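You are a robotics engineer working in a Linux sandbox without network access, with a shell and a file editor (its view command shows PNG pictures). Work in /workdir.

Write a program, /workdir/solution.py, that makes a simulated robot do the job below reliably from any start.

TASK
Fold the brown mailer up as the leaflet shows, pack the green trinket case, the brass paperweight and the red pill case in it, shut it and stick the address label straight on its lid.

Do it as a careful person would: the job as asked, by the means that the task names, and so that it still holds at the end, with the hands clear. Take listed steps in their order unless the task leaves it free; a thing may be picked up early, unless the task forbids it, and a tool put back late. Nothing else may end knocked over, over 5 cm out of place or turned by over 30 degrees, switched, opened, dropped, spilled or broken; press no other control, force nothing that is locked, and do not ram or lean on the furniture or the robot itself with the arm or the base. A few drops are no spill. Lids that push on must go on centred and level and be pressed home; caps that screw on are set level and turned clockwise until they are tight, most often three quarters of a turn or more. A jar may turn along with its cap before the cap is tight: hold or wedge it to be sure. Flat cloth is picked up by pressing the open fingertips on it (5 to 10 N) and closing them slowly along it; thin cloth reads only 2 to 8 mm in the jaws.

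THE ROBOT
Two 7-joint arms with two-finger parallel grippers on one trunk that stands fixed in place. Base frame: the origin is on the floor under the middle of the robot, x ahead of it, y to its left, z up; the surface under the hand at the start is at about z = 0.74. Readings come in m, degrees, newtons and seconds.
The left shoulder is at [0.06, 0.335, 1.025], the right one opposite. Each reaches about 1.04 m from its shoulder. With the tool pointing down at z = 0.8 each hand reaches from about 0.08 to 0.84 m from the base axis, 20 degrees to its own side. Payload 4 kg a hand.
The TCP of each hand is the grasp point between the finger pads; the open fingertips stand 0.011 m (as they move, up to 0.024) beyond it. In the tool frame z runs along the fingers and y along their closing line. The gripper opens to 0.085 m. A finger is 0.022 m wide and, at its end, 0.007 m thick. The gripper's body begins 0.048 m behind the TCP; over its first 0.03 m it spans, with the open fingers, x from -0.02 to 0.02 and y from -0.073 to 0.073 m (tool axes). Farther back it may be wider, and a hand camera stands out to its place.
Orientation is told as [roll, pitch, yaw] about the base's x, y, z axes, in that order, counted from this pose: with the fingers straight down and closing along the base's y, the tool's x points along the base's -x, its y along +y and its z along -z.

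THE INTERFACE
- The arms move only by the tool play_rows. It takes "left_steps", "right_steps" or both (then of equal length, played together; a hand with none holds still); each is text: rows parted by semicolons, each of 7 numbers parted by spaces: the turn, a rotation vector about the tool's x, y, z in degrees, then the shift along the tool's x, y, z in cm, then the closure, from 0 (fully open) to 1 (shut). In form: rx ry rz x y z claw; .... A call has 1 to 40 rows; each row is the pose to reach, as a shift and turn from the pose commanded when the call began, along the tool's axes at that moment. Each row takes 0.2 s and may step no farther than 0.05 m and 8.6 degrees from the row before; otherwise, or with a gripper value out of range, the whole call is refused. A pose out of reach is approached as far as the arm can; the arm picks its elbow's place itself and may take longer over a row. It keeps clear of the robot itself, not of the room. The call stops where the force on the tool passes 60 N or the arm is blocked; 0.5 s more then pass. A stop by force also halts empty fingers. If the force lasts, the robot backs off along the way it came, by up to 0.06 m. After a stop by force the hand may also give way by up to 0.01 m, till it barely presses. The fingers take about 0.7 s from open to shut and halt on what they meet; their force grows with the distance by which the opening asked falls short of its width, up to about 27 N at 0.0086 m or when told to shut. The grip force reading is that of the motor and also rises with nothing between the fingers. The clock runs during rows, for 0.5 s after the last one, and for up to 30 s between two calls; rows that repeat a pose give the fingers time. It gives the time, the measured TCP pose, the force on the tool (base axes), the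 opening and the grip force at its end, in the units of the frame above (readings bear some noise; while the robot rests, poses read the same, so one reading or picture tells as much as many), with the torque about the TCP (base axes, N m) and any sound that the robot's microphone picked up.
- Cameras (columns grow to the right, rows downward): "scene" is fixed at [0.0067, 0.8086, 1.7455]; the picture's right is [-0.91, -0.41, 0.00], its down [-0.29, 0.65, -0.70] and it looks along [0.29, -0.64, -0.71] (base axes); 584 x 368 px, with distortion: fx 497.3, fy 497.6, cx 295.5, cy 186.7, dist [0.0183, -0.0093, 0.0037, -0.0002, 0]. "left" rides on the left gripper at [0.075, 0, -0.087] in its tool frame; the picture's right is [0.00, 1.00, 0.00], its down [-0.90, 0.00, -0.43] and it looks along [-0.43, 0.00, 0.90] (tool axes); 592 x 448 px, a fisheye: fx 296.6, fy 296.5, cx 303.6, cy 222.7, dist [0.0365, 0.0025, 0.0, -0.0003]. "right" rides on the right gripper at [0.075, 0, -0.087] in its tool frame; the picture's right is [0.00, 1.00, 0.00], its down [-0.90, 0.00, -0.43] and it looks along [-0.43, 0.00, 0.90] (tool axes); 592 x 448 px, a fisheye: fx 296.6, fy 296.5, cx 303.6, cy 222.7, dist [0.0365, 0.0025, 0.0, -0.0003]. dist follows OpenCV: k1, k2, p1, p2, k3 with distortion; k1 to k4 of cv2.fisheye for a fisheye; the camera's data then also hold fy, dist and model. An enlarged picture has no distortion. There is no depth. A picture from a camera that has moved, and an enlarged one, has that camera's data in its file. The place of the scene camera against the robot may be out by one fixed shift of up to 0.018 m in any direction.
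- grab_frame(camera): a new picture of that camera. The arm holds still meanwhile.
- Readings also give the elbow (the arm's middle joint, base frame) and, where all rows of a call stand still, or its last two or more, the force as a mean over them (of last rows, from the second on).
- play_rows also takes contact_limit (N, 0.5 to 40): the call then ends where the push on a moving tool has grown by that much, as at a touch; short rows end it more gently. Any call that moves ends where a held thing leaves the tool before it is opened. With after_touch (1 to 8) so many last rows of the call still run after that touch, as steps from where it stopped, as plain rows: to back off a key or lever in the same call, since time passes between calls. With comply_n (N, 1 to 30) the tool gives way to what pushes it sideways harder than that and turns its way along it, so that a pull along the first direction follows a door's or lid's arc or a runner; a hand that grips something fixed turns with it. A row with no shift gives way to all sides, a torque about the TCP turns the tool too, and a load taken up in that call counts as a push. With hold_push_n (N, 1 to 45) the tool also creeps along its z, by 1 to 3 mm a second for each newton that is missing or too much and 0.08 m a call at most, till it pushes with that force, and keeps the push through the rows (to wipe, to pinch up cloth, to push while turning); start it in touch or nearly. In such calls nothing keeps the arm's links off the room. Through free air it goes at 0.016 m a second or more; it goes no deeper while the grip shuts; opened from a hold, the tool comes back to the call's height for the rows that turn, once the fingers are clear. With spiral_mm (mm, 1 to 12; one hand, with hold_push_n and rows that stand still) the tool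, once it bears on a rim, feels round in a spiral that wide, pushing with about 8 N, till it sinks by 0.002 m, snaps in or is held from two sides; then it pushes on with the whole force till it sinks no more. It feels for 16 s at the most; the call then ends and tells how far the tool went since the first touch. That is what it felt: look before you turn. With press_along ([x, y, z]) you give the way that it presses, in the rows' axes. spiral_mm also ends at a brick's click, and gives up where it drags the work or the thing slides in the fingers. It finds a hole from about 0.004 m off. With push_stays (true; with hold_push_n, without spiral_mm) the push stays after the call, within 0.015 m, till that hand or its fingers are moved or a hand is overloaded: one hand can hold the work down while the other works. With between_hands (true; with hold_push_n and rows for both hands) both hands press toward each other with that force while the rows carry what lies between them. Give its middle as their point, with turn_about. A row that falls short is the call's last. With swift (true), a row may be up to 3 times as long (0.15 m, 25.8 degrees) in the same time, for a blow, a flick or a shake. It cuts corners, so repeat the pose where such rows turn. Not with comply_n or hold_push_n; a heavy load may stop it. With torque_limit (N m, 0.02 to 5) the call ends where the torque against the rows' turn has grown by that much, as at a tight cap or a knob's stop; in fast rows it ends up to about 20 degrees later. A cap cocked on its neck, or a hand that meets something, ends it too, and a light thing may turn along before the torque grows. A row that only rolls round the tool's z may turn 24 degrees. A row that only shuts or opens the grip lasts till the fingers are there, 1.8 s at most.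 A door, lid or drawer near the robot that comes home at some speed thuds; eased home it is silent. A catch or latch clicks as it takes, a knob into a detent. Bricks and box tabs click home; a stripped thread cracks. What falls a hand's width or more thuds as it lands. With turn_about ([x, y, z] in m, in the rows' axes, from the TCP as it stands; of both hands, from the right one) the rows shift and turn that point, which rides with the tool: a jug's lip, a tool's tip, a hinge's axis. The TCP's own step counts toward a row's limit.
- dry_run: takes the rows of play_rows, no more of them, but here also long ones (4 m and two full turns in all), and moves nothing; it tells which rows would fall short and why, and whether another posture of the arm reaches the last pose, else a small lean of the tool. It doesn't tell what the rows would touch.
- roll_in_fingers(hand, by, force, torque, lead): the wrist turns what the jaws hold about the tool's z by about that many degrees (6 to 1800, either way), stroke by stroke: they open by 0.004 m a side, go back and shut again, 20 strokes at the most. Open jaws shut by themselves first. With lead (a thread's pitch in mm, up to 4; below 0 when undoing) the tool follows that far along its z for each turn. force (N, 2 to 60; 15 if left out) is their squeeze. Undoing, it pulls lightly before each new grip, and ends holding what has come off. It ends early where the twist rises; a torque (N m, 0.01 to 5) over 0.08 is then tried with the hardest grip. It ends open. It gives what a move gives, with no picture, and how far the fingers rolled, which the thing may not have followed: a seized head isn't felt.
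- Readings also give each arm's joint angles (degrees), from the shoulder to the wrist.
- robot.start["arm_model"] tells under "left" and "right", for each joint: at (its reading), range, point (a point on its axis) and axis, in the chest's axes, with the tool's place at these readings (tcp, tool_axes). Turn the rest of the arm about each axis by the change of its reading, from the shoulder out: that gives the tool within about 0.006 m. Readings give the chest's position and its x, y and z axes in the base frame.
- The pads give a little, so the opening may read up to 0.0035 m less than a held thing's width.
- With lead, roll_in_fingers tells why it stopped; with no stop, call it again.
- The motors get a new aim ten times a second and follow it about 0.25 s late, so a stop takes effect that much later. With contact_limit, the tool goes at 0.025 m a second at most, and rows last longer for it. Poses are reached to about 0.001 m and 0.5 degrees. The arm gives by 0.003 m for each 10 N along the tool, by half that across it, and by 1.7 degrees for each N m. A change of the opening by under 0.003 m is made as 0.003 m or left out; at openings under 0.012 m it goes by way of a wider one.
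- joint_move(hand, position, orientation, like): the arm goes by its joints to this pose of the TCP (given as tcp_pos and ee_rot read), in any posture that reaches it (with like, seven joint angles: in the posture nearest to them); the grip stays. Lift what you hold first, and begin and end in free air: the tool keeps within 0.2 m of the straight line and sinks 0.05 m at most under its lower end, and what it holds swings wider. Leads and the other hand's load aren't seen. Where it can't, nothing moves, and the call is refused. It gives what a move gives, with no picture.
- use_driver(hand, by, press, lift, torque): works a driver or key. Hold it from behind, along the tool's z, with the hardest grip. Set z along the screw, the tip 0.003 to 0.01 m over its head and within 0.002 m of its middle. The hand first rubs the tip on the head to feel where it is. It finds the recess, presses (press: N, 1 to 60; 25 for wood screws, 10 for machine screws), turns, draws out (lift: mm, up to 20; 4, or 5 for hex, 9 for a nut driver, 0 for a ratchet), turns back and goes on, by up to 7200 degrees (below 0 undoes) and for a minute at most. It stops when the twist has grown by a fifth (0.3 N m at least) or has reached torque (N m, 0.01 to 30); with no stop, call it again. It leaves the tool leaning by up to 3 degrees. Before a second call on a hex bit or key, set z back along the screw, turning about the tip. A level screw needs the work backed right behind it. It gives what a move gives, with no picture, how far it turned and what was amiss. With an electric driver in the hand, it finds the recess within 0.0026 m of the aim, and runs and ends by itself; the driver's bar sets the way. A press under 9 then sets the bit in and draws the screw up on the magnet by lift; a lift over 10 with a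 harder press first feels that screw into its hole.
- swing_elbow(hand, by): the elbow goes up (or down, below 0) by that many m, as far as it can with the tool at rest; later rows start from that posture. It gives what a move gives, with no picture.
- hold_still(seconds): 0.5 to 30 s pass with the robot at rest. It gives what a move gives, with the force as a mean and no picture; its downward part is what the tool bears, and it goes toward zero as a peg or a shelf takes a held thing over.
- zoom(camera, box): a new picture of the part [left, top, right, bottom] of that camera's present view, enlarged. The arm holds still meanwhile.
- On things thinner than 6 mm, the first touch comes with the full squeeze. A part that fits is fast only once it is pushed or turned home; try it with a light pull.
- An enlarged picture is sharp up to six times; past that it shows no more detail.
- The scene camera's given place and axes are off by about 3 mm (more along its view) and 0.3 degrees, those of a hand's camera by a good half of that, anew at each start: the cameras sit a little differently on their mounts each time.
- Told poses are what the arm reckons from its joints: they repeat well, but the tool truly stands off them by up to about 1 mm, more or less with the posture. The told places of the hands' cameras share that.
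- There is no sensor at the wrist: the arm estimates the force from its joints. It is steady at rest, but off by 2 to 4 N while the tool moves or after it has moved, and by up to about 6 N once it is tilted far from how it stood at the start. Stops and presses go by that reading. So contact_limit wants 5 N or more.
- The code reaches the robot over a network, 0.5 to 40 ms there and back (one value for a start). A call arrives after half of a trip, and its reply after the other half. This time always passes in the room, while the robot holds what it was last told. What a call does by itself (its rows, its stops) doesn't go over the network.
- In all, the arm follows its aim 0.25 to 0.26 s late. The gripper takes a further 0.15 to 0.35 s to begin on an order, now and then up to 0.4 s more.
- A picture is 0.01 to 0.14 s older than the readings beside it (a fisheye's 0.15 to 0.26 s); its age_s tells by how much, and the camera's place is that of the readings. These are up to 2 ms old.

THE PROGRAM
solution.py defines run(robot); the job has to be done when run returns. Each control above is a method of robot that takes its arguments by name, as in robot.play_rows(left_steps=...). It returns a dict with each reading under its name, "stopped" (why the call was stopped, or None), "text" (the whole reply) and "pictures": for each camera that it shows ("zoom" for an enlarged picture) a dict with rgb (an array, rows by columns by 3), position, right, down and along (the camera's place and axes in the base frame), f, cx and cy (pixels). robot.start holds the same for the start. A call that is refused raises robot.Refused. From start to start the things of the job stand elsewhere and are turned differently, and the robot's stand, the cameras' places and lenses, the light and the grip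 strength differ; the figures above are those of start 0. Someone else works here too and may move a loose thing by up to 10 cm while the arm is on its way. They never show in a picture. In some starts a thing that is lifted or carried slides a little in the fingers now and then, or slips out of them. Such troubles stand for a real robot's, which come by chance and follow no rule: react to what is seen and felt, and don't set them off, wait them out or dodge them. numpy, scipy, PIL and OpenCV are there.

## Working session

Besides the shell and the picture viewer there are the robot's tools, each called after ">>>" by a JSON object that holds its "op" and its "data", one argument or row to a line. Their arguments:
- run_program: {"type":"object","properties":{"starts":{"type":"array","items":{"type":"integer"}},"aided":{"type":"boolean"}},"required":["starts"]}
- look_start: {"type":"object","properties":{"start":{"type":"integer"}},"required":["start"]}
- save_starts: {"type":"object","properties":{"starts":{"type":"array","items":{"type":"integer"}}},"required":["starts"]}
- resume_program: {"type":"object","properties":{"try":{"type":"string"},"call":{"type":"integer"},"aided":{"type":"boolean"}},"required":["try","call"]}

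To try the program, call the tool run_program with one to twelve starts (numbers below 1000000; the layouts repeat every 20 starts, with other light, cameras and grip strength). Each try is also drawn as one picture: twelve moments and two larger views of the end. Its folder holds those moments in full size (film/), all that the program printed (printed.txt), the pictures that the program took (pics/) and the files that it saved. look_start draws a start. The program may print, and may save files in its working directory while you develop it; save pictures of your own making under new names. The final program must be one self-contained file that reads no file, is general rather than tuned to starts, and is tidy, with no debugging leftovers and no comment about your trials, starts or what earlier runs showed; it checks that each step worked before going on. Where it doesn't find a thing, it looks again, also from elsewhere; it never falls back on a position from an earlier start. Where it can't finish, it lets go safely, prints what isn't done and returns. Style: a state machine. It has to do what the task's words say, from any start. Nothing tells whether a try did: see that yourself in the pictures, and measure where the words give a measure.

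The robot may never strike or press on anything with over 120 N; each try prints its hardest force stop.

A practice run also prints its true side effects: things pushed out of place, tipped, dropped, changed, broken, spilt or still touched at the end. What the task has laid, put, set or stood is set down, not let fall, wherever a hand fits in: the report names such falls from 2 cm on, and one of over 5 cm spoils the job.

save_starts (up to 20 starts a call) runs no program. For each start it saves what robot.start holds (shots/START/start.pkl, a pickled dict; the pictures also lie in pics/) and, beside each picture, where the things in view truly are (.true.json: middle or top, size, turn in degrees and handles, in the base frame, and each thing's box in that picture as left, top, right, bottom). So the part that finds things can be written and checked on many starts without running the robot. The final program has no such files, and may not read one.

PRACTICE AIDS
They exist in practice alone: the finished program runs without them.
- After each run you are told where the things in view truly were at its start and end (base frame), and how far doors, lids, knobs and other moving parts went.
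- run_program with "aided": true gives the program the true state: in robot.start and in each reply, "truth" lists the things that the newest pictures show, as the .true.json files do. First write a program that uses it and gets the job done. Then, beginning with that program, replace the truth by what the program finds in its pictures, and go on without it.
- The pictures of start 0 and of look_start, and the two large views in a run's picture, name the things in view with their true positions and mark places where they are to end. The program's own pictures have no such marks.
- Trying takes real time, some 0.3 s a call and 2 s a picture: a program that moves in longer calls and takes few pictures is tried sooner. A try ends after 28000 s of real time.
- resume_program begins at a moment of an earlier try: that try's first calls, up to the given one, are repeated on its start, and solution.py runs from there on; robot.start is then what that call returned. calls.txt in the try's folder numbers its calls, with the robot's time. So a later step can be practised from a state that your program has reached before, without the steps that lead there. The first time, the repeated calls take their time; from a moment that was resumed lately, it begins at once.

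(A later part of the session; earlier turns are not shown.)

```bash
cd /workdir; cat dev/motion.py dev/main.py dev/hooks.py dev/build.py dev/dbg.py dev/ed.py
```

```text
import math
import re
import cv2
import numpy as np
from scipy.spatial.transform import Rotation

HANDS = ("left", "right")
FULL_OPEN = 85.0
TOOL_DOWN = np.diag([-1.0, 1.0, -1.0])
X, Y, Z = np.eye(3)
SHOULDER = {"left": np.array([60.0, 335.0, 1025.0]), "right": np.array([60.0, -335.0, 1025.0])}
WRIST_LENGTH, NEAREST_WRIST = 310.0, 275.0


def vec(*values):
    return np.array(values, float)


def unit(v):
    v = np.asarray(v, float)
    return v / np.linalg.norm(v)


def turn(axis, degrees):
    return cv2.Rodrigues(unit(axis) * math.radians(degrees))[0]


def rotvec(matrix):
    return Rotation.from_matrix(matrix).as_rotvec(degrees=True)


def sin(degrees):
    return math.sin(math.radians(degrees))


def cos(degrees):
    return math.cos(math.radians(degrees))


def wrap(degrees, period=360.0):
    return (degrees + period / 2) % period - period / 2


def aim(fingers, camera_side):
    z = unit(fingers)
    x = unit(np.asarray(camera_side, float) - np.dot(camera_side, z) * z)
    return np.column_stack([x, np.cross(z, x), z])


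def finger_reach(opening):
    return math.sqrt(57.5 ** 2 - (opening / 2 - 5.5) ** 2) - 33.2


class Pose:
    """A hand: the point between its fingertips (mm), its axes and its opening (mm)."""

    def __init__(self, tip, axes, opening=0.0):
        self.tip, self.axes, self.opening = np.array(tip, float), np.array(axes, float), float(opening)

    @property
    def tcp(self):
        return self.tip - self.axes[:, 2] * finger_reach(max(self.opening, 0.0))

    def moved(self, shift):
        return Pose(self.tip + shift, self.axes, self.opening)

    def opened(self, opening):
        return Pose(self.tip, self.axes, opening)

    def back(self, distance):
        return self.moved(-distance * self.axes[:, 2])

    def turned(self, point, axis, degrees):
        r = turn(axis, degrees)
        return Pose(point + r @ (self.tip - point), r @ self.axes, self.opening)

    def toward(self, other, share):
        r = Rotation.from_rotvec(rotvec(other.axes @ self.axes.T) * share, degrees=True).as_matrix()
        return Pose(self.tip + share * (other.tip - self.tip), r @ self.axes,
                    self.opening + share * (other.opening - self.opening))


class Frame:
    def __init__(self, origin, yaw):
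        self.origin, self.yaw, self.axes = np.array(origin, float), float(yaw), turn(Z, yaw)

    def point(self, *p):
        return self.origin + self.axes @ np.ravel(p)

    def local(self, point):
        return (np.asarray(point) - self.origin) @ self.axes

    def pose(self, pose):
        return Pose(self.point(pose.tip), self.axes @ pose.axes, pose.opening)

    def local_pose(self, pose):
        return Pose(self.local(pose.tip), self.axes.T @ pose.axes, pose.opening)


def wrist_offset(hand, pose):
    return pose.tcp - WRIST_LENGTH * pose.axes[:, 2] - SHOULDER[hand]


def oriented(hand, tip, fingers, inward, opening=0.0):
    """The pose whose camera is turned by `inward` from its own shoulder toward the other arm; the wrist allows 0 to 300."""
    home = unit((SHOULDER[hand] - tip) * (1, 1, 0))
    camera = turn(Z, inward if hand == "left" else -inward) @ home
    halfway = unit(unit(fingers) - Z)
    return Pose(tip, aim(fingers, camera - 2 * (camera @ halfway) * halfway), opening)


def inwardness(hand, pose):
    plain = oriented(hand, pose.tip, pose.axes[:, 2], 0).axes
    roll = math.degrees(math.atan2(pose.axes[:, 0] @ plain[:, 1], pose.axes[:, 0] @ plain[:, 0]))
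    return wrap((-roll if hand == "left" else roll) - 120) + 120


class Arms:
    def __init__(self, robot):
        self.robot = robot
        self.reading = robot.start
        self.clicks = 0
        self.command = {hand: self.measured(hand) for hand in HANDS}

    def measured(self, hand, opening=None):
        r = self.reading
        axes = Rotation.from_euler("xyz", r[hand + "_ee_rot"], degrees=True).as_matrix() @ TOOL_DOWN
        if opening is None:
            opening = min(self.width(hand), FULL_OPEN)
        return Pose(np.array(r[hand + "_tcp_pos"]) * 1000 + axes[:, 2] * finger_reach(opening), axes, opening)

    def width(self, hand):
        return self.reading[hand + "_gripper_width"] * 1000

    def force(self, hand):
        return np.array(self.reading[hand + "_force"], float)

    def resync(self, hand):
        self.command[hand] = self.measured(hand, self.command[hand].opening)

    def jump(self, hand, pose, like=None):
        pose = pose.opened(self.command[hand].opening)
        angles = Rotation.from_matrix(pose.axes @ TOOL_DOWN).as_euler("xyz", degrees=True)
        extra = {} if like is None else {"like": [float(a) for a in like]}
        self.reading = self.robot.joint_move(hand=hand, position=(pose.tcp / 1000).tolist(),
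                                             orientation=angles.tolist(), **extra)
        self.command[hand] = pose

    @staticmethod
    def text(start, rows):
        out = []
        for row in rows:
            shift = (row.tcp - start.tcp) @ start.axes / 10
            claw = min(1.0, max(0.0, 1 - row.opening / FULL_OPEN))
            out.append(" ".join("%.4f" % v for v in (*rotvec(start.axes.T @ row.axes), *shift, claw)))
        return "; ".join(out)

    def rows(self, paths, speed, spin):
        count = max(len(p) for p in paths.values())
        paths = {h: [self.command[h]] + list(p) + [p[-1]] * (count - len(p)) for h, p in paths.items()}
        rows = {h: [] for h in paths}
        for i in range(count):
            steps = 1
            for p in paths.values():
                a, b = p[i], p[i + 1]
                steps = max(steps, np.linalg.norm(b.tip - a.tip) / (0.2 * speed),
                            np.linalg.norm(b.tcp - a.tcp) / 42,
                            np.linalg.norm(rotvec(b.axes @ a.axes.T)) / (0.2 * spin),
                            abs(b.opening - a.opening) / 25)
            steps = math.ceil(steps - 1e-6)
            for h, p in paths.items():
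                rows[h] += [p[i].toward(p[i + 1], (k + 1) / steps) for k in range(steps)]
        return rows

    def go(self, paths, speed=150.0, spin=42.0, carrying=False, **options):
        """Plays the paths together; returns why they ended early, or None."""
        rows = self.rows({h: p if isinstance(p, list) else [p] for h, p in paths.items()}, speed, spin)
        done, total = 0, len(next(iter(rows.values())))
        while done < total:
            batch = {h: r[done:done + 40] for h, r in rows.items()}
            steps = {h + "_steps": self.text(self.command[h], r) for h, r in batch.items()}
            self.reading = self.robot.play_rows(**steps, **options)
            text = self.reading["text"]
            self.clicks += sum(line.count("click") for line in text.split("\n") if line.startswith("heard"))
            halted = self.reading["stopped"]
            self.command.update({h: r[-1] for h, r in batch.items()})
            done += 40
            for h in batch:
                if h + " hand out of reach" in text and not halted:
                    goal = self.command[h]
                    self.resync(h)
                    turned = np.linalg.norm(rotvec(goal.axes @ self.command[h].axes.T))
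                    if max(np.linalg.norm(goal.tip - self.command[h].tip), 2 * turned) > 6 + speed / 10:
                        return "out of reach"
            if halted:
                row = re.search(r"stopped in row (\d+)", text)
                row = int(row.group(1)) if row else 40
                left_over = {h: rows[h][done - 41 + row:] if h in rows else [self.command[h]] for h in HANDS}
                for h in HANDS:
                    self.command[h] = self.measured(h, left_over[h][0].opening if left_over[h] else self.command[h].opening)
                if carrying or "left the tool" not in text:
                    return halted
                rows = self.rows(left_over, 200.0, 42.0)
                done, total = 0, len(rows["left"])
        return None

    def detour(self, hand, goal):
        """Poses on the way to `goal`. The camera swings round on the inner side, and the wrist keeps off its shoulder."""
        start = self.command[hand]
        ends = np.array([[*p.tip, *p.axes[:, 2], inwardness(hand, p), p.opening] for p in (start, goal)])
        poses = []
        for row in np.linspace(*ends, 9)[1:-1]:
            pose = oriented(hand, row[:3], row[3:6], *row[6:])
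            wrist = wrist_offset(hand, pose)
            need = math.sqrt(max(0.0, NEAREST_WRIST ** 2 - wrist[1] ** 2 - wrist[2] ** 2))
            poses.append(pose.moved(X * (max(0.0, need - wrist[0]) if need else 0.0)))
        return poses + [goal]

    def wait(self, seconds):
        self.reading = self.robot.hold_still(seconds=seconds)

    def lag(self, hand):
        """How far the hand stands off its commanded place, which tells what pushes it."""
        return self.measured(hand).tcp - self.command[hand].tcp


def run(robot):
    job, state, upset, failures = Job(robot), "find the things", False, dict.fromkeys(STATES, 0)
    while state != "done":
        action, arguments, stage, following = STATES[state]
        try:
            if upset:
                job.recover(stage)
            action(job, *arguments)
            state, upset = following, False
        except (Trouble, robot.Refused) as trouble:
            print("Could not %s: %s." % (state, trouble))
            failures[state] += 1
            if failures[state] == ATTEMPTS:
                break
            state, upset = getattr(trouble, "back_to", None) or state, True
    else:
        return
    try:
        job.give_up()
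    except (Trouble, robot.Refused) as trouble:
        print("Could not take the hands clear: %s." % trouble)
    print("Not done: %s." % "; ".join(list(STATES)[list(STATES).index(state):]))


class Dev(Job):
    """records every look, logs vision against truth, falls back on truth when GUIDE is set"""
    def __init__(self, robot):
        Job.__init__(self, robot); self.k = 0; self.T = {}; self.step = 0; self.tag = ''
        if RESUME:
            self.__dict__.update(loads(RESUME['self'])); robot.n = RESUME['n']; self.arms.command = self.__dict__.pop('cmd')
    def save(self):
        keep = {k: v for k, v in self.__dict__.items() if k not in ('robot', 'arms', 'seen')}; keep['cmd'] = self.arms.command
        pickle.dump(dict(n=self.robot.n, self=dumps(keep)), open('state_%d.pkl' % self.step, 'wb'))
    def views(self, hands=HANDS):
        self.robot.shots = []
        V = Job.views(self, hands); self.k += 1; self.T = {}
        for r in self.robot.shots: self.T.update({t['name']: t for t in r.get('truth') or []})
        pickle.dump(dumps(dict(tag=self.tag, hands=list(hands), reading={k: v for k, v in self.arms.reading.items() if k not in ('pictures', 'truth')}, T=self.T, lens=self.lens,
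            pics=[{**r['pictures'][h], 'rgb': cv2.imencode('.png', r['pictures'][h]['rgb'])[1]} for h, r in zip(hands, self.robot.shots)],
            mailer=self.mailer, unsure=self.unsure, items=self.items, table=self.table)), open('look_%03d.pkl' % self.k, 'wb'))
        return V
    def look(self):
        t = time.process_time(); unsure = [c[0] for c in self.unsure]; moved = 0; note = ''
        try: moved = Job.look(self)
        except Trouble:
            note = 'LOST'
            if not GUIDE: log(' %d LOST' % self.k); raise
            self.unsure = []
        m = self.T.get('brown mailer'); s = self.mailer
        if m:
            e = self.box.local(vec(*m['centre'])*1000)[:2]; ey = wrap(m['yaw']-s['yaw']); note += ' e%.0f,%.0f,%.0f' % (*e, ey) if np.abs(e).max() > 2.5 or abs(ey) > 1.3 else ''
            if m['tilt']: note += ' tilt%d' % m['tilt']
            if GUIDE and (np.abs(e).max() > 3.5 or abs(ey) > 2):
                s.update(x=m['centre'][0]*1000, y=m['centre'][1]*1000, yaw=m['yaw']); self.box = frame_of(s); note += ' GUIDED'; moved = 0
        for n in MAILER.creases:
            t = self.T.get('brown mailer ' + TRUE_NAME.get(n, n))
            if t and (n in unsure or abs(t['now']-s[n]) > 13):
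                note += ' %s=%.0f/%.0f' % (short(n), t['now'], s[n])
                if GUIDE and abs(t['now']-s[n]) > 13: s[n] = t['now']
            elif n in unsure and 'ear' not in n: note += ' %s=?/%.0f' % (short(n), s[n])
        if note or moved > 6: log(' %d%s%s' % (self.k, note.replace('-0,', '0,'), ' mv%.0f' % moved if moved > 6 else ''))
        return moved
    def world_move(self, paths, speed=150.0, **options):
        f = FAULTS.get(int(os.getcwd().split('start')[-1].split('_')[0]), {}) if GUIDE == 0 and FAULTS else {}
        step = int(re.match(r'\d+', self.tag).group()); what = f.get(step); self.count = getattr(self, 'count', {})
        n = self.count[step] = self.count.get(step, 0) + 1
        if isinstance(what, tuple) and self.held and speed == 150 and options.get('carrying') and 'right' in paths:
            del f[step]; p = paths['right'][0]; q = p.moved(self.box.point(*what) - self.box.point(215, -25, 72))
            self.arms.go({'right': [p, q]}, 150); self.arms.go({'right': [q.opened(p.opening + 22)] * 3}); self.arms.go({'right': [q] * 3})
            log(' FAULTDROP'); raise Trouble('fault')
        Job.world_move(self, paths, speed, **options)
        if isinstance(what, int) and n == what: log(' FAULT%d' % n); raise Trouble('fault')
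    def draw_to_place(self, name):
        log(' draw'); Job.draw_to_place(self, name)
    def check_grip(self, name):
        if not self.holds(name): log(' w%.1f' % self.arms.width('right'))
        Job.check_grip(self, name)
    def pick(self, name, tilts):
        f, tilt = Job.pick(self, name, tilts); t = self.T.get(name)
        log(' ' + name[0] + ('(%.0f,%.0f)' % tuple(f.local(vec(*t['centre'])*1000)[:2]) if t and np.abs(f.local(vec(*t['centre'])*1000)[:2]).max() > 3 else ''))
        return f, tilt
    def look_inside(self, name):
        Job.look_inside(self, name); p = self.packed.get(name); t = self.T.get(name)
        log(' in%.2f' % find_inside.score, p and '(%.0f,%.0f)' % tuple(p.origin[:2]), t and '/(%.0f,%.0f,%.0f)' % tuple(self.box.local(vec(*t['centre'])*1000)))
    def held_label(self, views):
        p = Job.held_label(self, views); g = label_grip(*self.label_hold)
        log(' held', p and '%.0f,%.0f,%.1f' % (*(p.tip-g.tip)[:2], rotvec(p.axes @ g.axes.T)[2])); return p
    def lift_edge(self, hand, hinge, outward, *a):
        lag = self.arms.lag
        def spy(h): log(' lag%.0f' % (lag(h) @ self.box.axes @ outward)); return lag(h)
        self.arms.lag = spy
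        try: Job.lift_edge(self, hand, hinge, outward, *a)
        finally: del self.arms.lag
    def check_closing(self):
        log(' c%.0f/%.0f' % (self.arms.lag('right')[2], np.linalg.norm(self.arms.force('left')))); Job.check_closing(self)
    def carry_along(self, goal, *a):
        log(' goal(%.0f,%.0f,%.0f)' % (*goal.origin[:2], goal.yaw)); Job.carry_along(self, goal, *a)
    def survey(self):
        Job.survey(self)
        log(' edge', self.table.edge, 'leaf', self.table.leaflet[:, 0].min(initial=9999), 'items', len(self.items))


class Sim(Job):
    """kinematics only: no pictures"""
    tag = ''
    def save(self): pass
    def views(self, hands=HANDS): return []
    def look(self): self.seen = []; self.unsure = []; return 0
    def survey(self):
        T = FAKE.T; F = lambda n: Frame((*vec(*T[n]['centre'][:2])*1000, TABLE), T[n]['yaw'])
        for side, hand in HAND_OF.items(): self.arms.jump(hand, Pose(vec(480, -side * 250, TABLE + 300), TOOL_DOWN), POSTURE)
        self.box = F('brown mailer'); self.mailer = blank = MAILER.lying(*self.box.origin[:2], self.box.yaw)
        self.look_from_above(430, 220, 340, 10)
        for inward in (10, 95): self.look_from_above(min(max(blank["x"] + 90, 470), 610), 185, 200, inward, blank["y"])
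        self.table = Table(FAKE.edge, F('address label'), FAKE.leaflet); self.items = {n: F(n) for n in ITEM_SIZE}
        g = globals(); g['find_items'] = lambda v, k, w: dict(k); g['fit'] = lambda v, b, s, *a: (s, 1, {}); g['print'] = lambda *a: None
        self.arms.width = lambda h: self.arms.command[h].opening + 10 if self.arms.command[h].opening else 3
    def watch_label(self, views): return 0
    def held_label(self, views): return label_grip(*self.label_hold)
    def check_closing(self): pass
    def sight_items(self): return dict(self.items)
    def look_inside(self, name):
        self.travel({"right": Pose(vec(20, -20, 135), leaning(1, 8), 60)}); self.travel({"right": self.ready(1).opened(60)})
        self.packed[name] = Frame((*(PACKING[name][0] + vec(PACKING[name][2], 0)), 0), 0)
    def side_wall(self, side):
        self.clicks[side] = 2; Job.side_wall(self, side); self.mailer.update({n: 90.0 for n in MAILER.creases if n.startswith(HAND_OF[side]) and 'ear' in n})
    def press_lid(self):
        try: Job.press_lid(self)
        except Trouble: pass
    def carry_along(self, goal, *a):
        FAKE.notes.append('(%.0f,%.0f,%.0f)' % (*goal.origin[:2], goal.yaw)); Job.carry_along(self, goal, *a)


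def run(robot):
    if not FAKE: robot = Spy(robot)
    J = (Sim if FAKE else Dev)(robot); names = list(STATES)
    i = 0 if FAKE else J.step; fails = {}; upset = False
    while i < min(len(names), LAST_STEP + 1):
        action, args, stage, nxt = STATES[names[i]]; J.tag = '%d%s' % (i, action.__name__[:6]); action = getattr(J, action.__name__)
        if FAKE: FAKE.tag = J.tag; FAKE.job = J; action(*args); i += 1; continue
        log('\n%s #%d t%.0f:' % (J.tag, robot.n, J.arms.reading['clock']))
        try:
            if upset: J.recover(stage); log(' RECOVERED')
            upset = False; action(*args); i = J.step = i + 1; J.save()
        except (Trouble, robot.Refused) as e:
            fails[i] = fails.get(i, 0) + 1; upset = True
            log(' TROUBLE', str(e)[:70]); snap(robot, 'trouble_%d_%d' % (i, fails[i]), ('scene', 'left', 'right'))
            if fails[i] >= 3: J.give_up(); return
            if getattr(e, 'back_to', None): i = J.step = names.index(e.back_to)
"""build.py [last=N] [from=RUN:STEP] [guide=1]"""
import sys, pickle, glob
o = dict(a.split('=') for a in sys.argv[1:])
res = None
if 'from' in o:
    r, st = o['from'].split(':'); d = sorted(glob.glob("/workdir/runs/%s*" % r))[0]
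    res = pickle.load(open('%s/state_%s.pkl' % (d, st), 'rb'))
    print('resume', d.split('/')[-1], 'call', res['n'])
src = ''.join(open('/workdir/dev/%s.py' % n).read() for n in ('motion', 'shapes', 'vision', 'plan', 'job', 'dbg', 'hooks'))
open('/workdir/solution.py', 'w').write(src + '\nFAULTS = %s\nRESUME = %r\nLAST_STEP = %d\nGUIDE = %d\n' % (o.get('faults', '{}'), res, int(o.get('last', 99)), int(o.get('guide', 0))))


import pickle, time, io, os
np.set_printoptions(precision=1, suppress=True, linewidth=200)
FAKE = None
TRUE_NAME = {'flap': 'tuck flap', 'left wing': 'left lid wing', 'right wing': 'right lid wing'}
def short(n): return {'lid': 'LID', 'flap': 'TF'}.get(n) or ''.join(w[0] for w in n.split())
class _P(pickle.Pickler):
    def persistent_id(s, o):
        if type(o).__name__ in ('Pose', 'Frame', 'Table'): return (type(o).__name__, dumps(o.__dict__))
class _U(pickle.Unpickler):
    def persistent_load(s, p):
        o = object.__new__(globals()[p[0]]); o.__dict__.update(loads(p[1])); return o
def dumps(o): f = io.BytesIO(); _P(f).dump(o); return f.getvalue()
def loads(b): return _U(io.BytesIO(b)).load()
def snap(robot, name, cams=('scene',)):
    for c in cams: cv2.imwrite('%s_%s.png' % (name, c[0]), robot.grab_frame(camera=c)['pictures'][c]['rgb'][:, :, ::-1])
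def log(*a):
    with open('log.txt', 'a') as f: print(*a, file=f, end='')
class Spy:
    def __init__(self, robot):
        self._r = robot; self.start = robot.start; self.Refused = robot.Refused; self.n = 0; self.shots = []
    def __getattr__(self, name):
        f = getattr(self._r, name)
        def call(**k):
            self.n += 1
            r = f(**k)
            if name == 'grab_frame': self.shots.append(r)
            else:
                with open('trace.txt', 'a') as t:
                    print(self.n, name[:4], 't%.0f' % r['clock'], *['%s%s F%s w%.1f q%s' % (h[0], np.int32(np.round(np.array(r[h+'_tcp_pos'])*1000)), np.int32(r[h+'_force']), r[h+'_gripper_width']*1000, ','.join('%.0f' % a for a in r[h+'_joint angles'])) for h in HANDS], file=t)
            known = ('clock', 'left_', 'right_', 'chest', 'left joints', 'right joints', 'stops so far', 'taken')
            extra = [re.sub(r'stopped in row (\d+) \((.).*held thing.*', r'lost\2\1', l).replace('out of reach, approached as far as the arm can', 'OOR').replace(' (1 is at the shoulder)', '')[:130] for l in r['text'].split('\n') if not l.startswith(known)]
            extra = [l.replace('heard: ', '').replace('click, click', 'cc') for l in extra if not l.startswith('lost')]
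            if extra and name not in ('zoom', 'dry_run'): log(' {#%d %s}' % (self.n, '|'.join(extra)))
            return r
        return call
import re
def sub(path, old, new, count=1):
    s = open(path).read(); assert s.count(old) >= 1, (path, old[:60]); assert count != 1 or s.count(old) == 1, ('many', old[:60])
    open(path, 'w').write(s.replace(old, new))
def between(path, start, end, new):
    s = open(path).read(); a = s.index(start); b = s.index(end, a) if end else len(s)
    open(path, 'w').write(s[:a] + new + s[b:])
J, V, P, S, M, H = ('/workdir/dev/%s.py' % n for n in ('job', 'vision', 'plan', 'shapes', 'motion', 'hooks'))
```

```bash
cd /workdir; cat dev/F; cat dev/tr.py; python3 dev/fake.py 11; python3 dev/tr.py 11 20press_ l 1 | head -30; python3 dev/tr.py 11 19stick_ l 3 | tail -8
```

```text
#!/bin/bash
cd /workdir; (python3 dev/fake.py 0 1 2 3 4 5 6 7 8 9 > /tmp/f1.txt 2>&1 &  python3 dev/fake.py 10 11 12 13 14 15 16 17 18 19 > /tmp/f2.txt 2>&1; wait); cat /tmp/f1.txt /tmp/f2.txt | sed 's/2front_.hh=8. //' | cut -c1-300
"""tr.py layout [steptag hand every] : rows of a fake trace in the box frame (only layout: worst row of each step and hand)"""
exec(open('/workdir/dev/vt.py').read())
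tr,bx=pickle.load(open('/tmp/fk/trace%s.pkl'%sys.argv[1],'rb')); A=sys.argv[2:]
LIM=np.array([[-175,175],[-126,126],[-175,175],[2,145],[-175,175],[-117,117],[-175,175]])
def row(h,cmd,q,o,yaw):
    p,Rm,w=cmd[h]; P=Pose(p*1000+Rm[:,2]*finger_reach(w),Rm,w); L=Frame(o,yaw).local_pose(P)
    return P,'%s z%s x%s wr%.0f in%.0f %s'%(np.int32(L.tip),L.axes[:,2],L.axes[:,0],np.linalg.norm(wrist_offset(h,P)),inwardness(h,P),np.int32(q[h]))
if not A:
    worst={}
    for (tag,cmd,q),b in zip(tr,bx):
        for h in HANDS:
            m=np.minimum(q[h]-LIM[:,0],LIM[:,1]-q[h]).min()
            if m<worst.get((tag,h),(5,))[0]: worst[tag,h]=m,row(h,cmd,q,*b)[1]
    for (tag,h),v in worst.items(): print(tag,h[0],v[1])
else:
    h=[x for x in HANDS if x[0]==A[1]][0]; last=None; k=0
    for (tag,cmd,q),b in zip(tr,bx):
        if not tag.startswith(A[0]): continue
        P,t=row(h,cmd,q,*b)
        if last is not None and np.allclose(P.tip,last.tip,atol=.5) and np.allclose(P.axes,last.axes,atol=.01): continue
        last=P; k+=1
        if k%int(A[2])==0: print(k,t)
11 t=497 (480,-110,-87) (480,-180,-80) (520,-110,-87) 2front_[hh=8] 6ears[j:r7=1] 14wing[j:l7=3] 15wing[j:l7=2] 20press_[ERR l108 j:l4=0]
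1 [-171  -49  191] z[ 0.5  0.  -0.9] x[0.1 1.  0.1] wr449 in211 [ -26   76 -111  105 -109  -76   99]
2 [-173  -48  192] z[ 0.5  0.  -0.9] x[0.2 1.  0.1] wr446 in204 [ -26   77 -112  105 -108  -77  105]
3 [-175  -48  193] z[ 0.5  0.  -0.9] x[0.3 0.9 0.2] wr443 in196 [ -26   78 -113  106 -107  -77  112]
4 [-177  -47  194] z[ 0.5  0.  -0.9] x[0.4 0.9 0.3] wr440 in189 [ -26   78 -114  107 -106  -78  118]
5 [-179  -46  195] z[ 0.5  0.1 -0.9] x[0.5 0.8 0.3] wr437 in182 [ -26   79 -115  107 -105  -79  124]
6 [-181  -46  196] z[ 0.5  0.1 -0.9] x[0.6 0.7 0.4] wr433 in175 [ -26   79 -115  108 -105  -79  131]
7 [-183  -45  197] z[ 0.5  0.1 -0.9] x[0.6 0.7 0.4] wr431 in168 [ -26   80 -116  108 -104  -80  137]
8 [-184  -44  198] z[ 0.5  0.1 -0.9] x[0.7 0.6 0.5] wr427 in161 [ -26   80 -117  109 -103  -81  143]
9 [-186  -44  199] z[ 0.5  0.1 -0.9] x[0.7 0.4 0.5] wr424 in154 [ -27   80 -118  110 -102  -81  150]
10 [-188  -43  200] z[ 0.5  0.1 -0.8] x[0.8 0.3 0.5] wr421 in147 [ -27   81 -119  110 -101  -82  156]
11 [-190  -43  201] z[ 0.5  0.1 -0.8] x[0.8 0.2 0.5] wr418 in140 [ -27   81 -120  111 -101  -83  162]
12 [-192  -42  202] z[ 0.5  0.1 -0.8] x[0.8 0.1 0.5] wr415 in133 [ -26   82 -121  111  -99  -84  169]
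13 [-194  -41  203] z[ 0.5  0.1 -0.8] x[ 0.9 -0.   0.5] wr412 in126 [ -25   85 -124  112  -97  -89  174]
14 [-196  -41  204] z[ 0.5  0.2 -0.8] x[ 0.9 -0.1  0.5] wr409 in119 [  -9   98 -146  115  -87 -117  175]
15 [-198  -40  205] z[ 0.5  0.2 -0.8] x[ 0.8 -0.3  0.5] wr406 in112 [  -9   96 -145  119  -87 -117  175]
16 [-199  -39  206] z[ 0.5  0.2 -0.8] x[ 0.8 -0.4  0.4] wr403 in105 [  -8   94 -144  122  -88 -117  175]
17 [-201  -39  207] z[ 0.5  0.2 -0.8] x[ 0.8 -0.5  0.4] wr400 in97 [  -7   92 -143  126  -88 -117  175]
18 [-203  -38  208] z[ 0.5  0.2 -0.8] x[ 0.7 -0.6  0.3] wr397 in90 [  -7   90 -142  130  -89 -117  175]
19 [-205  -38  209] z[ 0.5  0.2 -0.8] x[ 0.7 -0.7  0.3] wr394 in83 [  -6   88 -140  133  -89 -117  175]
20 [-207  -37  210] z[ 0.5  0.2 -0.8] x[ 0.6 -0.8  0.2] wr391 in76 [  -5   85 -138  138  -89 -117  175]
21 [-209  -36  211] z[ 0.5  0.2 -0.8] x[ 0.6 -0.8  0.1] wr388 in69 [  -4   83 -137  142  -89 -117  175]
22 [-211  -36  212] z[ 0.5  0.2 -0.8] x[ 0.5 -0.9  0. ] wr385 in62 [  -2   80 -135  145  -89 -117  175]
23 [-213  -35  213] z[ 0.5  0.3 -0.8] x[ 0.4 -0.9 -0. ] wr382 in55 [  -1   78 -133  145  -89 -117  175]
24 [-214  -34  214] z[ 0.5  0.3 -0.8] x[ 0.3 -0.9 -0.1] wr379 in48 [   0   76 -131  145  -89 -117  175]
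30 [-15 -47  87] z[ 0.6  0.7 -0.4] x[ 0.8 -0.6  0.3] wr299 in116 [  8  84 -63 134 -10 -92 133]
33 [-37 -51 102] z[ 0.7  0.6 -0.5] x[ 0.7 -0.4  0.5] wr283 in128 [  0  83 -73 136 -19 -85 127]
36 [-56 -50 114] z[ 0.7  0.5 -0.5] x[ 0.7 -0.2  0.7] wr284 in141 [ -7  83 -83 136 -31 -77 121]
39 [-75 -50 127] z[ 0.6  0.5 -0.6] x[0.6 0.1 0.8] wr298 in154 [-13  82 -92 134 -46 -70 117]
42 [-94 -50 139] z[ 0.6  0.4 -0.7] x[0.6 0.4 0.7] wr322 in167 [-18  81 -99 129 -62 -66 114]
45 [-113  -50  152] z[ 0.6  0.3 -0.7] x[0.5 0.6 0.6] wr352 in179 [ -22   80 -104  123  -77  -65  111]
48 [-132  -50  164] z[ 0.6  0.2 -0.8] x[0.3 0.8 0.4] wr386 in192 [ -24   79 -108  117  -90  -67  107]
51 [-151  -50  177] z[ 0.5  0.1 -0.8] x[0.2 1.  0.2] wr420 in205 [ -25   78 -110  111 -101  -71  101]
```

```bash
cd /workdir; cat dev/plan.py; cat dev/fake.py | sed -n 1,158p
```

```text
# Rectangles (left, front, right, back) in the mailer's frame. For each stage of the folding: what the card covers,
# what card and hands sweep below the height of the dispenser, and the place that suits both arms best.
STAGES = {
    "flat": ([(-228, -60, 228, 60), (-153, -115, 153, 115), (-141, 115, 141, 218), (-88, 218, 88, 276)],
             [(-250, -120, 250, 70), (-165, 60, 165, 230), (-100, 200, 285, 285)], (470, -60)),
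    "left side": ([(-228, -60, 228, 60), (-153, -115, 153, 115)], [(-368, -95, 300, 85), (-290, -240, 290, 175)], (515, -90)),
    "right side": ([(-110, -62, 228, 62)], [(-165, -180, 360, 175)], (520, -70))}
ITEM_ROOM = [(-260, -150, 250, 125), (100, -15, 305, 60), (-150, 100, 225, 280)]


def between(start, goal, count):
    turned = wrap(goal.yaw - start.yaw)
    return [Frame(start.origin + k * (goal.origin - start.origin), start.yaw + k * turned) for k in np.linspace(0, 1, count)]


class Table:
    """What stands round the work and must be left as it is."""

    def __init__(self, edge, label, leaflet):
        self.edge, self.label, self.leaflet = edge, label, leaflet

    def dispenser(self, with_label):
        """Points round the dispenser's foot, and round the label that juts out over it."""
        front = -LABEL_LENGTH / 2 if with_label else 10
        return np.array([self.label.point(x, y, 0) for x in (-42, 0, 42) for y in np.linspace(front, 138, 6)])

    def workplace(self, start, stage):
        """Where to slide the mailer so that both arms reach it and nothing stands in their way."""
        area, room, (best_x, best_y) = STAGES[stage]
        leaflet = self.leaflet[self.leaflet[:, 0] < self.leaflet[:, 0].min(initial=np.inf) + 70][::3]
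        foot, tall = np.vstack([self.dispenser(False), leaflet]), np.vstack([self.dispenser(True), leaflet])
        had = min(12.0, clearance(start, area, foot).min())

        def cost(place):
            x, y = place.origin[:2]
            over = place.point(15, -HALF_DEPTH - WALL, 0)[0] - self.edge
            if over < -25 or (stage == "flat" and -8 < over < 28):
                return np.inf
            reach = np.linalg.norm((place.point(28, 0, 0) - SHOULDER["left"])[:2])
            return (0.5 * abs(x - best_x) + 5 * max(0, best_x - 25 - x) + 0.3 * abs(y - best_y) + 5 * max(0, reach - 690)
                    + (max(0, best_y - 35 - y) if stage == "right side" else 0) + abs(place.yaw + 87) ** 2 / 3
                    + 6 * max(0, -clearance(place, room, tall).min()) + (0 if place is start else 20))

        places = [Frame((x, y, TABLE), yaw) for yaw in (-94, -87, -80) for y in range(-280, 41, 10) for x in range(400, 561, 10)]
        for place in sorted([start] + places, key=cost):
            if cost(place) < np.inf and all(clearance(f, area, foot).min() >= had - 3 for f in between(start, place, 8)):
                return place
        return None

    def parking(self, item, others, frames):
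        """The nearest spot at which the item is clear of the mailer in all the frames, or None if it is clear already."""
        def gap(points):
            return np.min([clearance(f, ITEM_ROOM, points) for f in frames], 0)

        if gap(item.origin)[0] > 42:
            return None
        spots = Map((max(self.edge + 70, 340), -670), (680, -200), 10).points.reshape(-1, 3)
        reach = np.linalg.norm((spots - SHOULDER["right"])[:, :2], axis=1)
        cost = np.linalg.norm(spots - item.origin, axis=1) + 20 * np.maximum(0, 55 - gap(spots))
        cost += 5 * np.maximum(0, np.abs(reach - 520) - 110)
        for points, distance in ((np.reshape([o.origin for o in others], (-1, 3)), 110), (self.leaflet, 130)):
            nearest = np.linalg.norm(spots[:, None] - points, axis=2).min(1, initial=np.inf)
            cost += 20 * np.maximum(0, distance - nearest)
        return spots[cost.argmin()]

    def grip_frame(self, name, item, others, card, tilts):
        """The way round to take an item with the right hand: a frame whose x is the closing line, and the hand's tilt."""
        reach = ITEM_SIZE[name][0] / 2 + 23
        options = []
        for yaw in item.yaw + np.arange(0, 360, 180 if name == GREEN else 10):
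            for tilt in tilts:
                frame = Frame(item.origin, yaw)
                pose = frame.pose(item_grip(tilt))
                inward, wrist = inwardness("right", pose), np.linalg.norm(wrist_offset("right", pose))
                cost = 0.2 * abs(inward - 25) + 3 * max(0, -inward) + abs(tilt - tilts[0]) + 3 * max(0, 275 - wrist, wrist - 715)
                for other, place in others.items():
                    rim = place.origin + ITEM_BODY[other].points @ place.axes.T
                    cost += 6 * max(0, 6 - clearance(frame, [(-reach, -12, reach, 12)], rim).min())
                cost += 2 * max(0, 10 - clearance(frame, [(-60, -70, 60, 20)], self.leaflet).min(initial=10))
                centres, radii = hand_spheres(pose.opened(2 * reach - 26), pose.back(WRIST_LENGTH).tip)
                cost += 4 * (radii - np.linalg.norm(card[:, None] - centres, axis=2)).max(initial=0)
                options.append((cost, len(options), frame, tilt))
        return min(options)[2:]


def leaning(side, lean, camera=-Y):
    """Axes of a hand that leans out to its side by `lean`."""
    return aim(-vec(side * sin(lean), 0, cos(lean)), camera)


def item_grip(tilt):
    return Pose(vec(0, 4 * sin(tilt), 3 + 10 * abs(sin(tilt))), turn(X, tilt) @ leaning(1, 0))


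def label_grip(side, swing, dip=0.0):
    """The hand that pinches a front corner of the label, pointing inward by `swing` and down by `dip`."""
    heading = vec(-side * sin(swing), cos(swing), 0)
    corner = vec(side * LABEL_WIDTH / 2, -LABEL_LENGTH / 2, 0)
    return Pose(corner + 19 * unit(vec(-side, 1, 0)), aim(heading * cos(dip) - Z * sin(dip), -side * np.cross(heading, Z)))


def touching(point, normal, axes, press=0.0):
    """The shut hand whose tip touches the card at `point`, from the side that `normal` points to."""
    half = 11 * abs(normal @ axes[:, 0]) + 7 * abs(normal @ axes[:, 1])
    return Pose(point + normal * (half + CARD / 2 - press), axes)


def wall_axes(end, angle):
    """Foot, up direction and outer normal of the front (end -1) or back (end 1) wall, folded by `angle`."""
    return (vec(0, end * HALF_DEPTH, CARD / 2), vec(0, end * cos(angle), sin(angle)),
            vec(0, end * sin(angle), -cos(angle)))


def lid_axes(lid, flap):
    """The flap's crease and the directions of lid and flap, for a lid that leans forward by `lid` from upright."""
    along = vec(0, -sin(lid), cos(lid))
    return vec(0, HALF_DEPTH + 2, WALL + CARD / 2) + LID_LENGTH * along, along, vec(0, -sin(lid + flap), cos(lid + flap))
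"""Offline kinematic stand-in: IK feasibility + hand/hand + hand/table clearance."""
import numpy as np, pickle, sys
from scipy.spatial.transform import Rotation as Rot
sys.path.insert(0, '/workdir/dev')
from lay import load
R0 = np.diag([-1.0, 1.0, -1.0])
def rod(a, t):
    K = np.array([[0,-a[2],a[1]],[a[2],0,-a[0]],[-a[1],a[0],0]])
    return np.eye(3)+np.sin(t)*K+(1-np.cos(t))*K@K
class Arm:
    def __init__(s, m):
        s.q0=np.radians(m['at']); s.lim=np.radians(m['range']); s.pt=np.array(m['point'])+[0,0,1.0247]
        s.ax=np.array(m['axis']); s.ax/=np.linalg.norm(s.ax,axis=1)[:,None]
        s.tcp=np.array(m['tcp'])+[0,0,1.0247]; s.R=Rot.from_matrix(np.array(m['tool_axes']).T).as_matrix(); s.q=s.q0.copy()
    def fk(s,q):
        R=np.eye(3); t=np.zeros(3); P=[];A=[]
        for i in range(7):
            P.append(R@s.pt[i]+t); A.append(R@s.ax[i])
            r=rod(s.ax[i],q[i]-s.q0[i]); t=t+R@(s.pt[i]-r@s.pt[i]); R=R@r
        p=R@s.tcp+t; P=np.array(P);A=np.array(A)
        return p,R@s.R,np.vstack([np.cross(A,p-P).T,A.T]),P
    def ik(s,p,R,q,it=25,null=True):
        q=q.copy()
        for k in range(it):
            pp,RR,J,P=s.fk(q); e=np.r_[p-pp,0.3*Rot.from_matrix(R@RR.T).as_rotvec()]; J=J*np.array([1,1,1,.3,.3,.3])[:,None]
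            lo=q-s.lim[:,0]; hi=s.lim[:,1]-q; m=np.radians(15)
            g=np.maximum(0,m-lo)-np.maximum(0,m-hi)
            if np.abs(e).max()<2e-4 and (k>=3 or not g.any()): break
            free=np.ones(7)
            for _ in range(3):
                Jf=J*free; Ji=Jf.T@np.linalg.inv(Jf@Jf.T+2e-5*np.eye(6)); dq=Ji@e
                if null and k<3: dq+=np.clip((np.diag(free)-Ji@Jf)@g*0.5,-0.03,0.03)
                bad=((q+dq<s.lim[:,0])|(q+dq>s.lim[:,1]))&(free>0)&(np.minimum(lo,hi)<1e-6)
                if not bad.any(): break
                free[bad]=0
            dq*=min(1,0.3/max(1e-9,np.abs(dq).max())); q=np.clip(q+dq,s.lim[:,0],s.lim[:,1])
        pp,RR,_,_=s.fk(q)
        return q,np.linalg.norm(p-pp)*1000,np.degrees(Rot.from_matrix(R@RR.T).magnitude())
    def margin(s,q=None):
        q=s.q if q is None else q
        m=np.degrees(np.minimum(q-s.lim[:,0],s.lim[:,1]-q)); return m.min(),int(m.argmin())+1
def reach(w): return np.sqrt(57.5**2-(w/2-5.5)**2)-33.2
def boxes(w):
    """(lo,hi) boxes in the tool frame about the TCP, mm"""
    t=reach(w); h=w/2; B=[]
    for sg in (1,-1):
        def add(x,y0,y1,z0,z1): B.append(([-x,min(sg*y0,sg*y1),z0],[x,max(sg*y0,sg*y1),z1]))
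        add(11,h,h+7,t-8,t); add(11,h,h+12,t-38,t-8); add(14,h,h+29,t-52,t-39)
        yo=63+10*w/85; y0=h+31
        for k in range(4):
            z1=t-52+(-70-(t-52))*k/4; z0=t-52+(-70-(t-52))*(k+1)/4
            add(17,max(0,h*(1-k/3)),y0+(yo-y0)*(k+1)/4,z0,z1)
    B+=[([-20,-35,-80],[20,35,-44]),([-20,-42-31*w/85,-95],[20,42+31*w/85,-70]),([-37,-26,-300],[37,26,-78]),([-26,-40,-300],[26,40,-78]),
        ([60,-18,-116],[98,18,-76]),([37,-12,-118],[62,12,-100]),([-58,-16,-124],[-35,16,-81]),([37,-46,-183],[82,46,-136])]
    return np.array(B,float)
def cloud(w,step=8):
    out=[]
    for lo,hi in boxes(w):
        g=[np.linspace(lo[i],hi[i],max(2,int((hi[i]-lo[i])/step)+1)) for i in range(3)]
        G=np.stack(np.meshgrid(*g,indexing='ij'),-1).reshape(-1,3)
        out.append(G[(np.isclose(G,lo)|np.isclose(G,hi)).sum(1)>=2])
    return np.vstack(out)
_C={}
def hand_points(p,R,w):
    k=round(w/2)*2
    if k not in _C: _C[k]=cloud(min(k,85))
    return p+_C[k]@R.T
def dist(points,p,R,w,detail=False):
    B=boxes(w); L=(points-p)@R
    d=np.maximum(B[None,:,0]-L[:,None],L[:,None]-B[None,:,1])
    D=np.linalg.norm(np.maximum(d,0),axis=2)+np.minimum(d.max(2),0)
    if detail:
        i,j=np.unravel_index(D.argmin(),D.shape); return D[i,j],i,L[i]
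    return D.min()
class Fake:
    class Refused(Exception): pass
    def __init__(s,n):
        s.start,s.T=load(n); s.n=n; s.start['truth']=list(s.T.values()); s.clock=0; s.notes=[]; s.tag=''; s.calls=0
        s.arm={h:Arm(s.start['arm_model'][h]) for h in ('left','right')}
        s.cmd={h:(np.array(s.start[h+'_tcp_pos']),Rot.from_euler('xyz',s.start[h+'_ee_rot'],degrees=True).as_matrix()@R0,85.) for h in s.arm}
        s.stats={}; s.trace=[]; s.boxes=[]
        e,s.leaflet=pickle.load(open('/workdir/dev/tables.pkl','rb'))[n]; s.edge=e or 280.
        if n==18: s.leaflet=s.leaflet[:0]
    def reply(s):
        r={'stopped':None,'text':'','clock':s.clock,'pictures':s.start['pictures'],'truth':s.start['truth']}
        for h,(p,R,w) in s.cmd.items():
            r[h+'_tcp_pos']=p.tolist(); r[h+'_ee_rot']=Rot.from_matrix(R@R0).as_euler('xyz',degrees=True).tolist()
            r[h+'_force']=[0,0,0]; r[h+'_moment']=[0,0,0]; r[h+'_gripper_width']=w/1000; r[h+'_gripper_force']=0; r[h+'_joint angles']=np.degrees(s.arm[h].q).tolist()
        return r
    def check(s,errs):
        st=s.stats.setdefault(s.tag,{'err':(0,''),'margin':(999,''),'hh':999,'table':(999,'')})
        for h,e in errs.items():
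            st['err']=max(st['err'],(e,h[0])); m,j=s.arm[h].margin(); st['margin']=min(st['margin'],(m,h[0]+str(j)))
        (pl,Rl,wl),(pr,Rr,wr)=s.cmd['left'],s.cmd['right']
        Lp,Rp=hand_points(pl*1000,Rl,wl),hand_points(pr*1000,Rr,wr)
        if np.linalg.norm(pl-pr)<0.45: st['hh']=min(st['hh'],dist(Lp,pr*1000,Rr,wr))
        S={}
        for h,a in s.arm.items():
            p,R,_,P=a.fk(a.q); pts=[P[1],P[3],P[5],p-R[:,2]*0.13]
            S[h]=np.vstack([np.linspace(pts[i],pts[i+1],14) for i in range(3)])*1000
        st['aa']=min(st.get('aa',999),np.linalg.norm(S['left'][:,None]-S['right'][None],axis=2).min()-100)
        for P,(p,R,w),h in ((Lp,s.cmd['left'],'l'),(Rp,s.cmd['right'],'r')):
            far=((P-p*1000)@R[:,2])<reach(w)-9
            st['table']=min(st['table'],(P[far,2].min()-min(740,P[:,2].min()),h))
        if s.job.table and 'label' not in s.job.tag and 'take' not in s.tag:
            for P in (Lp,Rp):
                Q=s.job.table.label.local(P)
                for lo,hi in (((-40,8,0),(40,138,88)),((-30,-42,73),(30,42,77))):
                    st['disp']=min(st.get('disp',999),np.linalg.norm(np.maximum(np.maximum(np.array(lo)-Q,Q-hi),0),axis=1).min())
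        s.boxes.append((s.job.box.origin,s.job.box.yaw)); s.trace.append((s.tag,dict(s.cmd),{h:np.degrees(a.q) for h,a in s.arm.items()}))
    def play_rows(s,left_steps=None,right_steps=None,**k):
        s.calls+=1
        rows={h:np.array([[float(v) for v in r.split()] for r in t.split(';')]) for h,t in (('left',left_steps),('right',right_steps)) if t}
        base=dict(s.cmd); n=len(next(iter(rows.values()))); assert n<=40
        for i in range(n):
            errs={}
            for h,r in rows.items():
                p0,Rb,_=base[h]; p=p0+Rb@r[i,3:6]/100; R=Rb@Rot.from_rotvec(r[i,:3],degrees=True).as_matrix()
                lim=3 if k.get('swift') else 1
                assert np.linalg.norm(p-s.cmd[h][0])<=0.05*lim and np.degrees(Rot.from_matrix(R@s.cmd[h][1].T).magnitude())<=8.6*lim,(s.tag,'step')
                s.cmd[h]=(p,R,85*(1-r[i,6])); a=s.arm[h]; a.q,ep,er=a.ik(p,R,a.q); errs[h]=max(ep,er)
            s.check(errs)
        s.clock+=0.2*n+0.5
        return s.reply()
    def joint_move(s,hand,position,orientation,like=None):
        s.calls+=1
        a=s.arm[hand]; p=np.array(position); R=Rot.from_euler('xyz',orientation,degrees=True).as_matrix()@R0
        seeds=[np.radians(like)] if like is not None else [np.r_[a.q[:6],a.q[6]+d] for d in (0,-2,2,-4,4)]
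        best=min((a.ik(p,R,np.clip(q,a.lim[:,0],a.lim[:,1]),80) for q in seeds),key=lambda r:(max(r[1:])>0.5,np.abs(r[0]-a.q).sum()))
        a.q=best[0]; s.cmd[hand]=(p,R,s.cmd[hand][2]); s.check({hand:max(best[1:])}); s.clock+=3
        return s.reply()
    def hold_still(s,seconds): s.clock+=seconds; return s.reply()
    def grab_frame(s,camera): return s.reply()
    def report(s,all=False):
        out=[]
        for t,v in s.stats.items():
            bad=[]
            if v['err'][0]>0.8: bad.append('ERR %s%.0f'%(v['err'][1],v['err'][0]))
            if v['margin'][0]<4 or all: bad.append('j:%s=%.0f'%(v['margin'][1],v['margin'][0]))
            if v['hh']<8 or all: bad.append('hh=%.0f'%v['hh'])
            if v['aa']<25 or all: bad.append('aa=%.0f'%v['aa'])
            if v['table'][0]<2 or all: bad.append('tab:%s=%.0f'%(v['table'][1],v['table'][0]))
            if v.get('disp',99)<15: bad.append('disp=%.0f'%v['disp'])
            if bad: out.append('%s[%s]'%(t,' '.join(bad)))
        return 't=%.0f '%s.clock+' '.join(s.notes+out)
if __name__=='__main__':
    import importlib.util, os
    spec=importlib.util.spec_from_file_location('sol','/workdir/solution.py'); m=importlib.util.module_from_spec(spec); spec.loader.exec_module(m)
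    os.makedirs('/tmp/fk',exist_ok=True); os.chdir('/tmp/fk')
    al='-a' in sys.argv
    for n in [int(a) for a in sys.argv[1:] if a!='-a'] or range(20):
        f=Fake(n)
        if os.environ.get('POSE'):
            x,y,a=map(float,os.environ['POSE'].split(',')); f.T['brown mailer'].update(centre=[x/1000,y/1000,0.741],yaw=a)
        m.FAKE=f
        try: m.run(f)
        except m.Trouble as e: f.notes.append('TROUBLE %s %s'%(f.tag,e))
        print(n,f.report(al),flush=True); pickle.dump((f.trace,f.boxes),open('trace%d.pkl'%n,'wb'))
```

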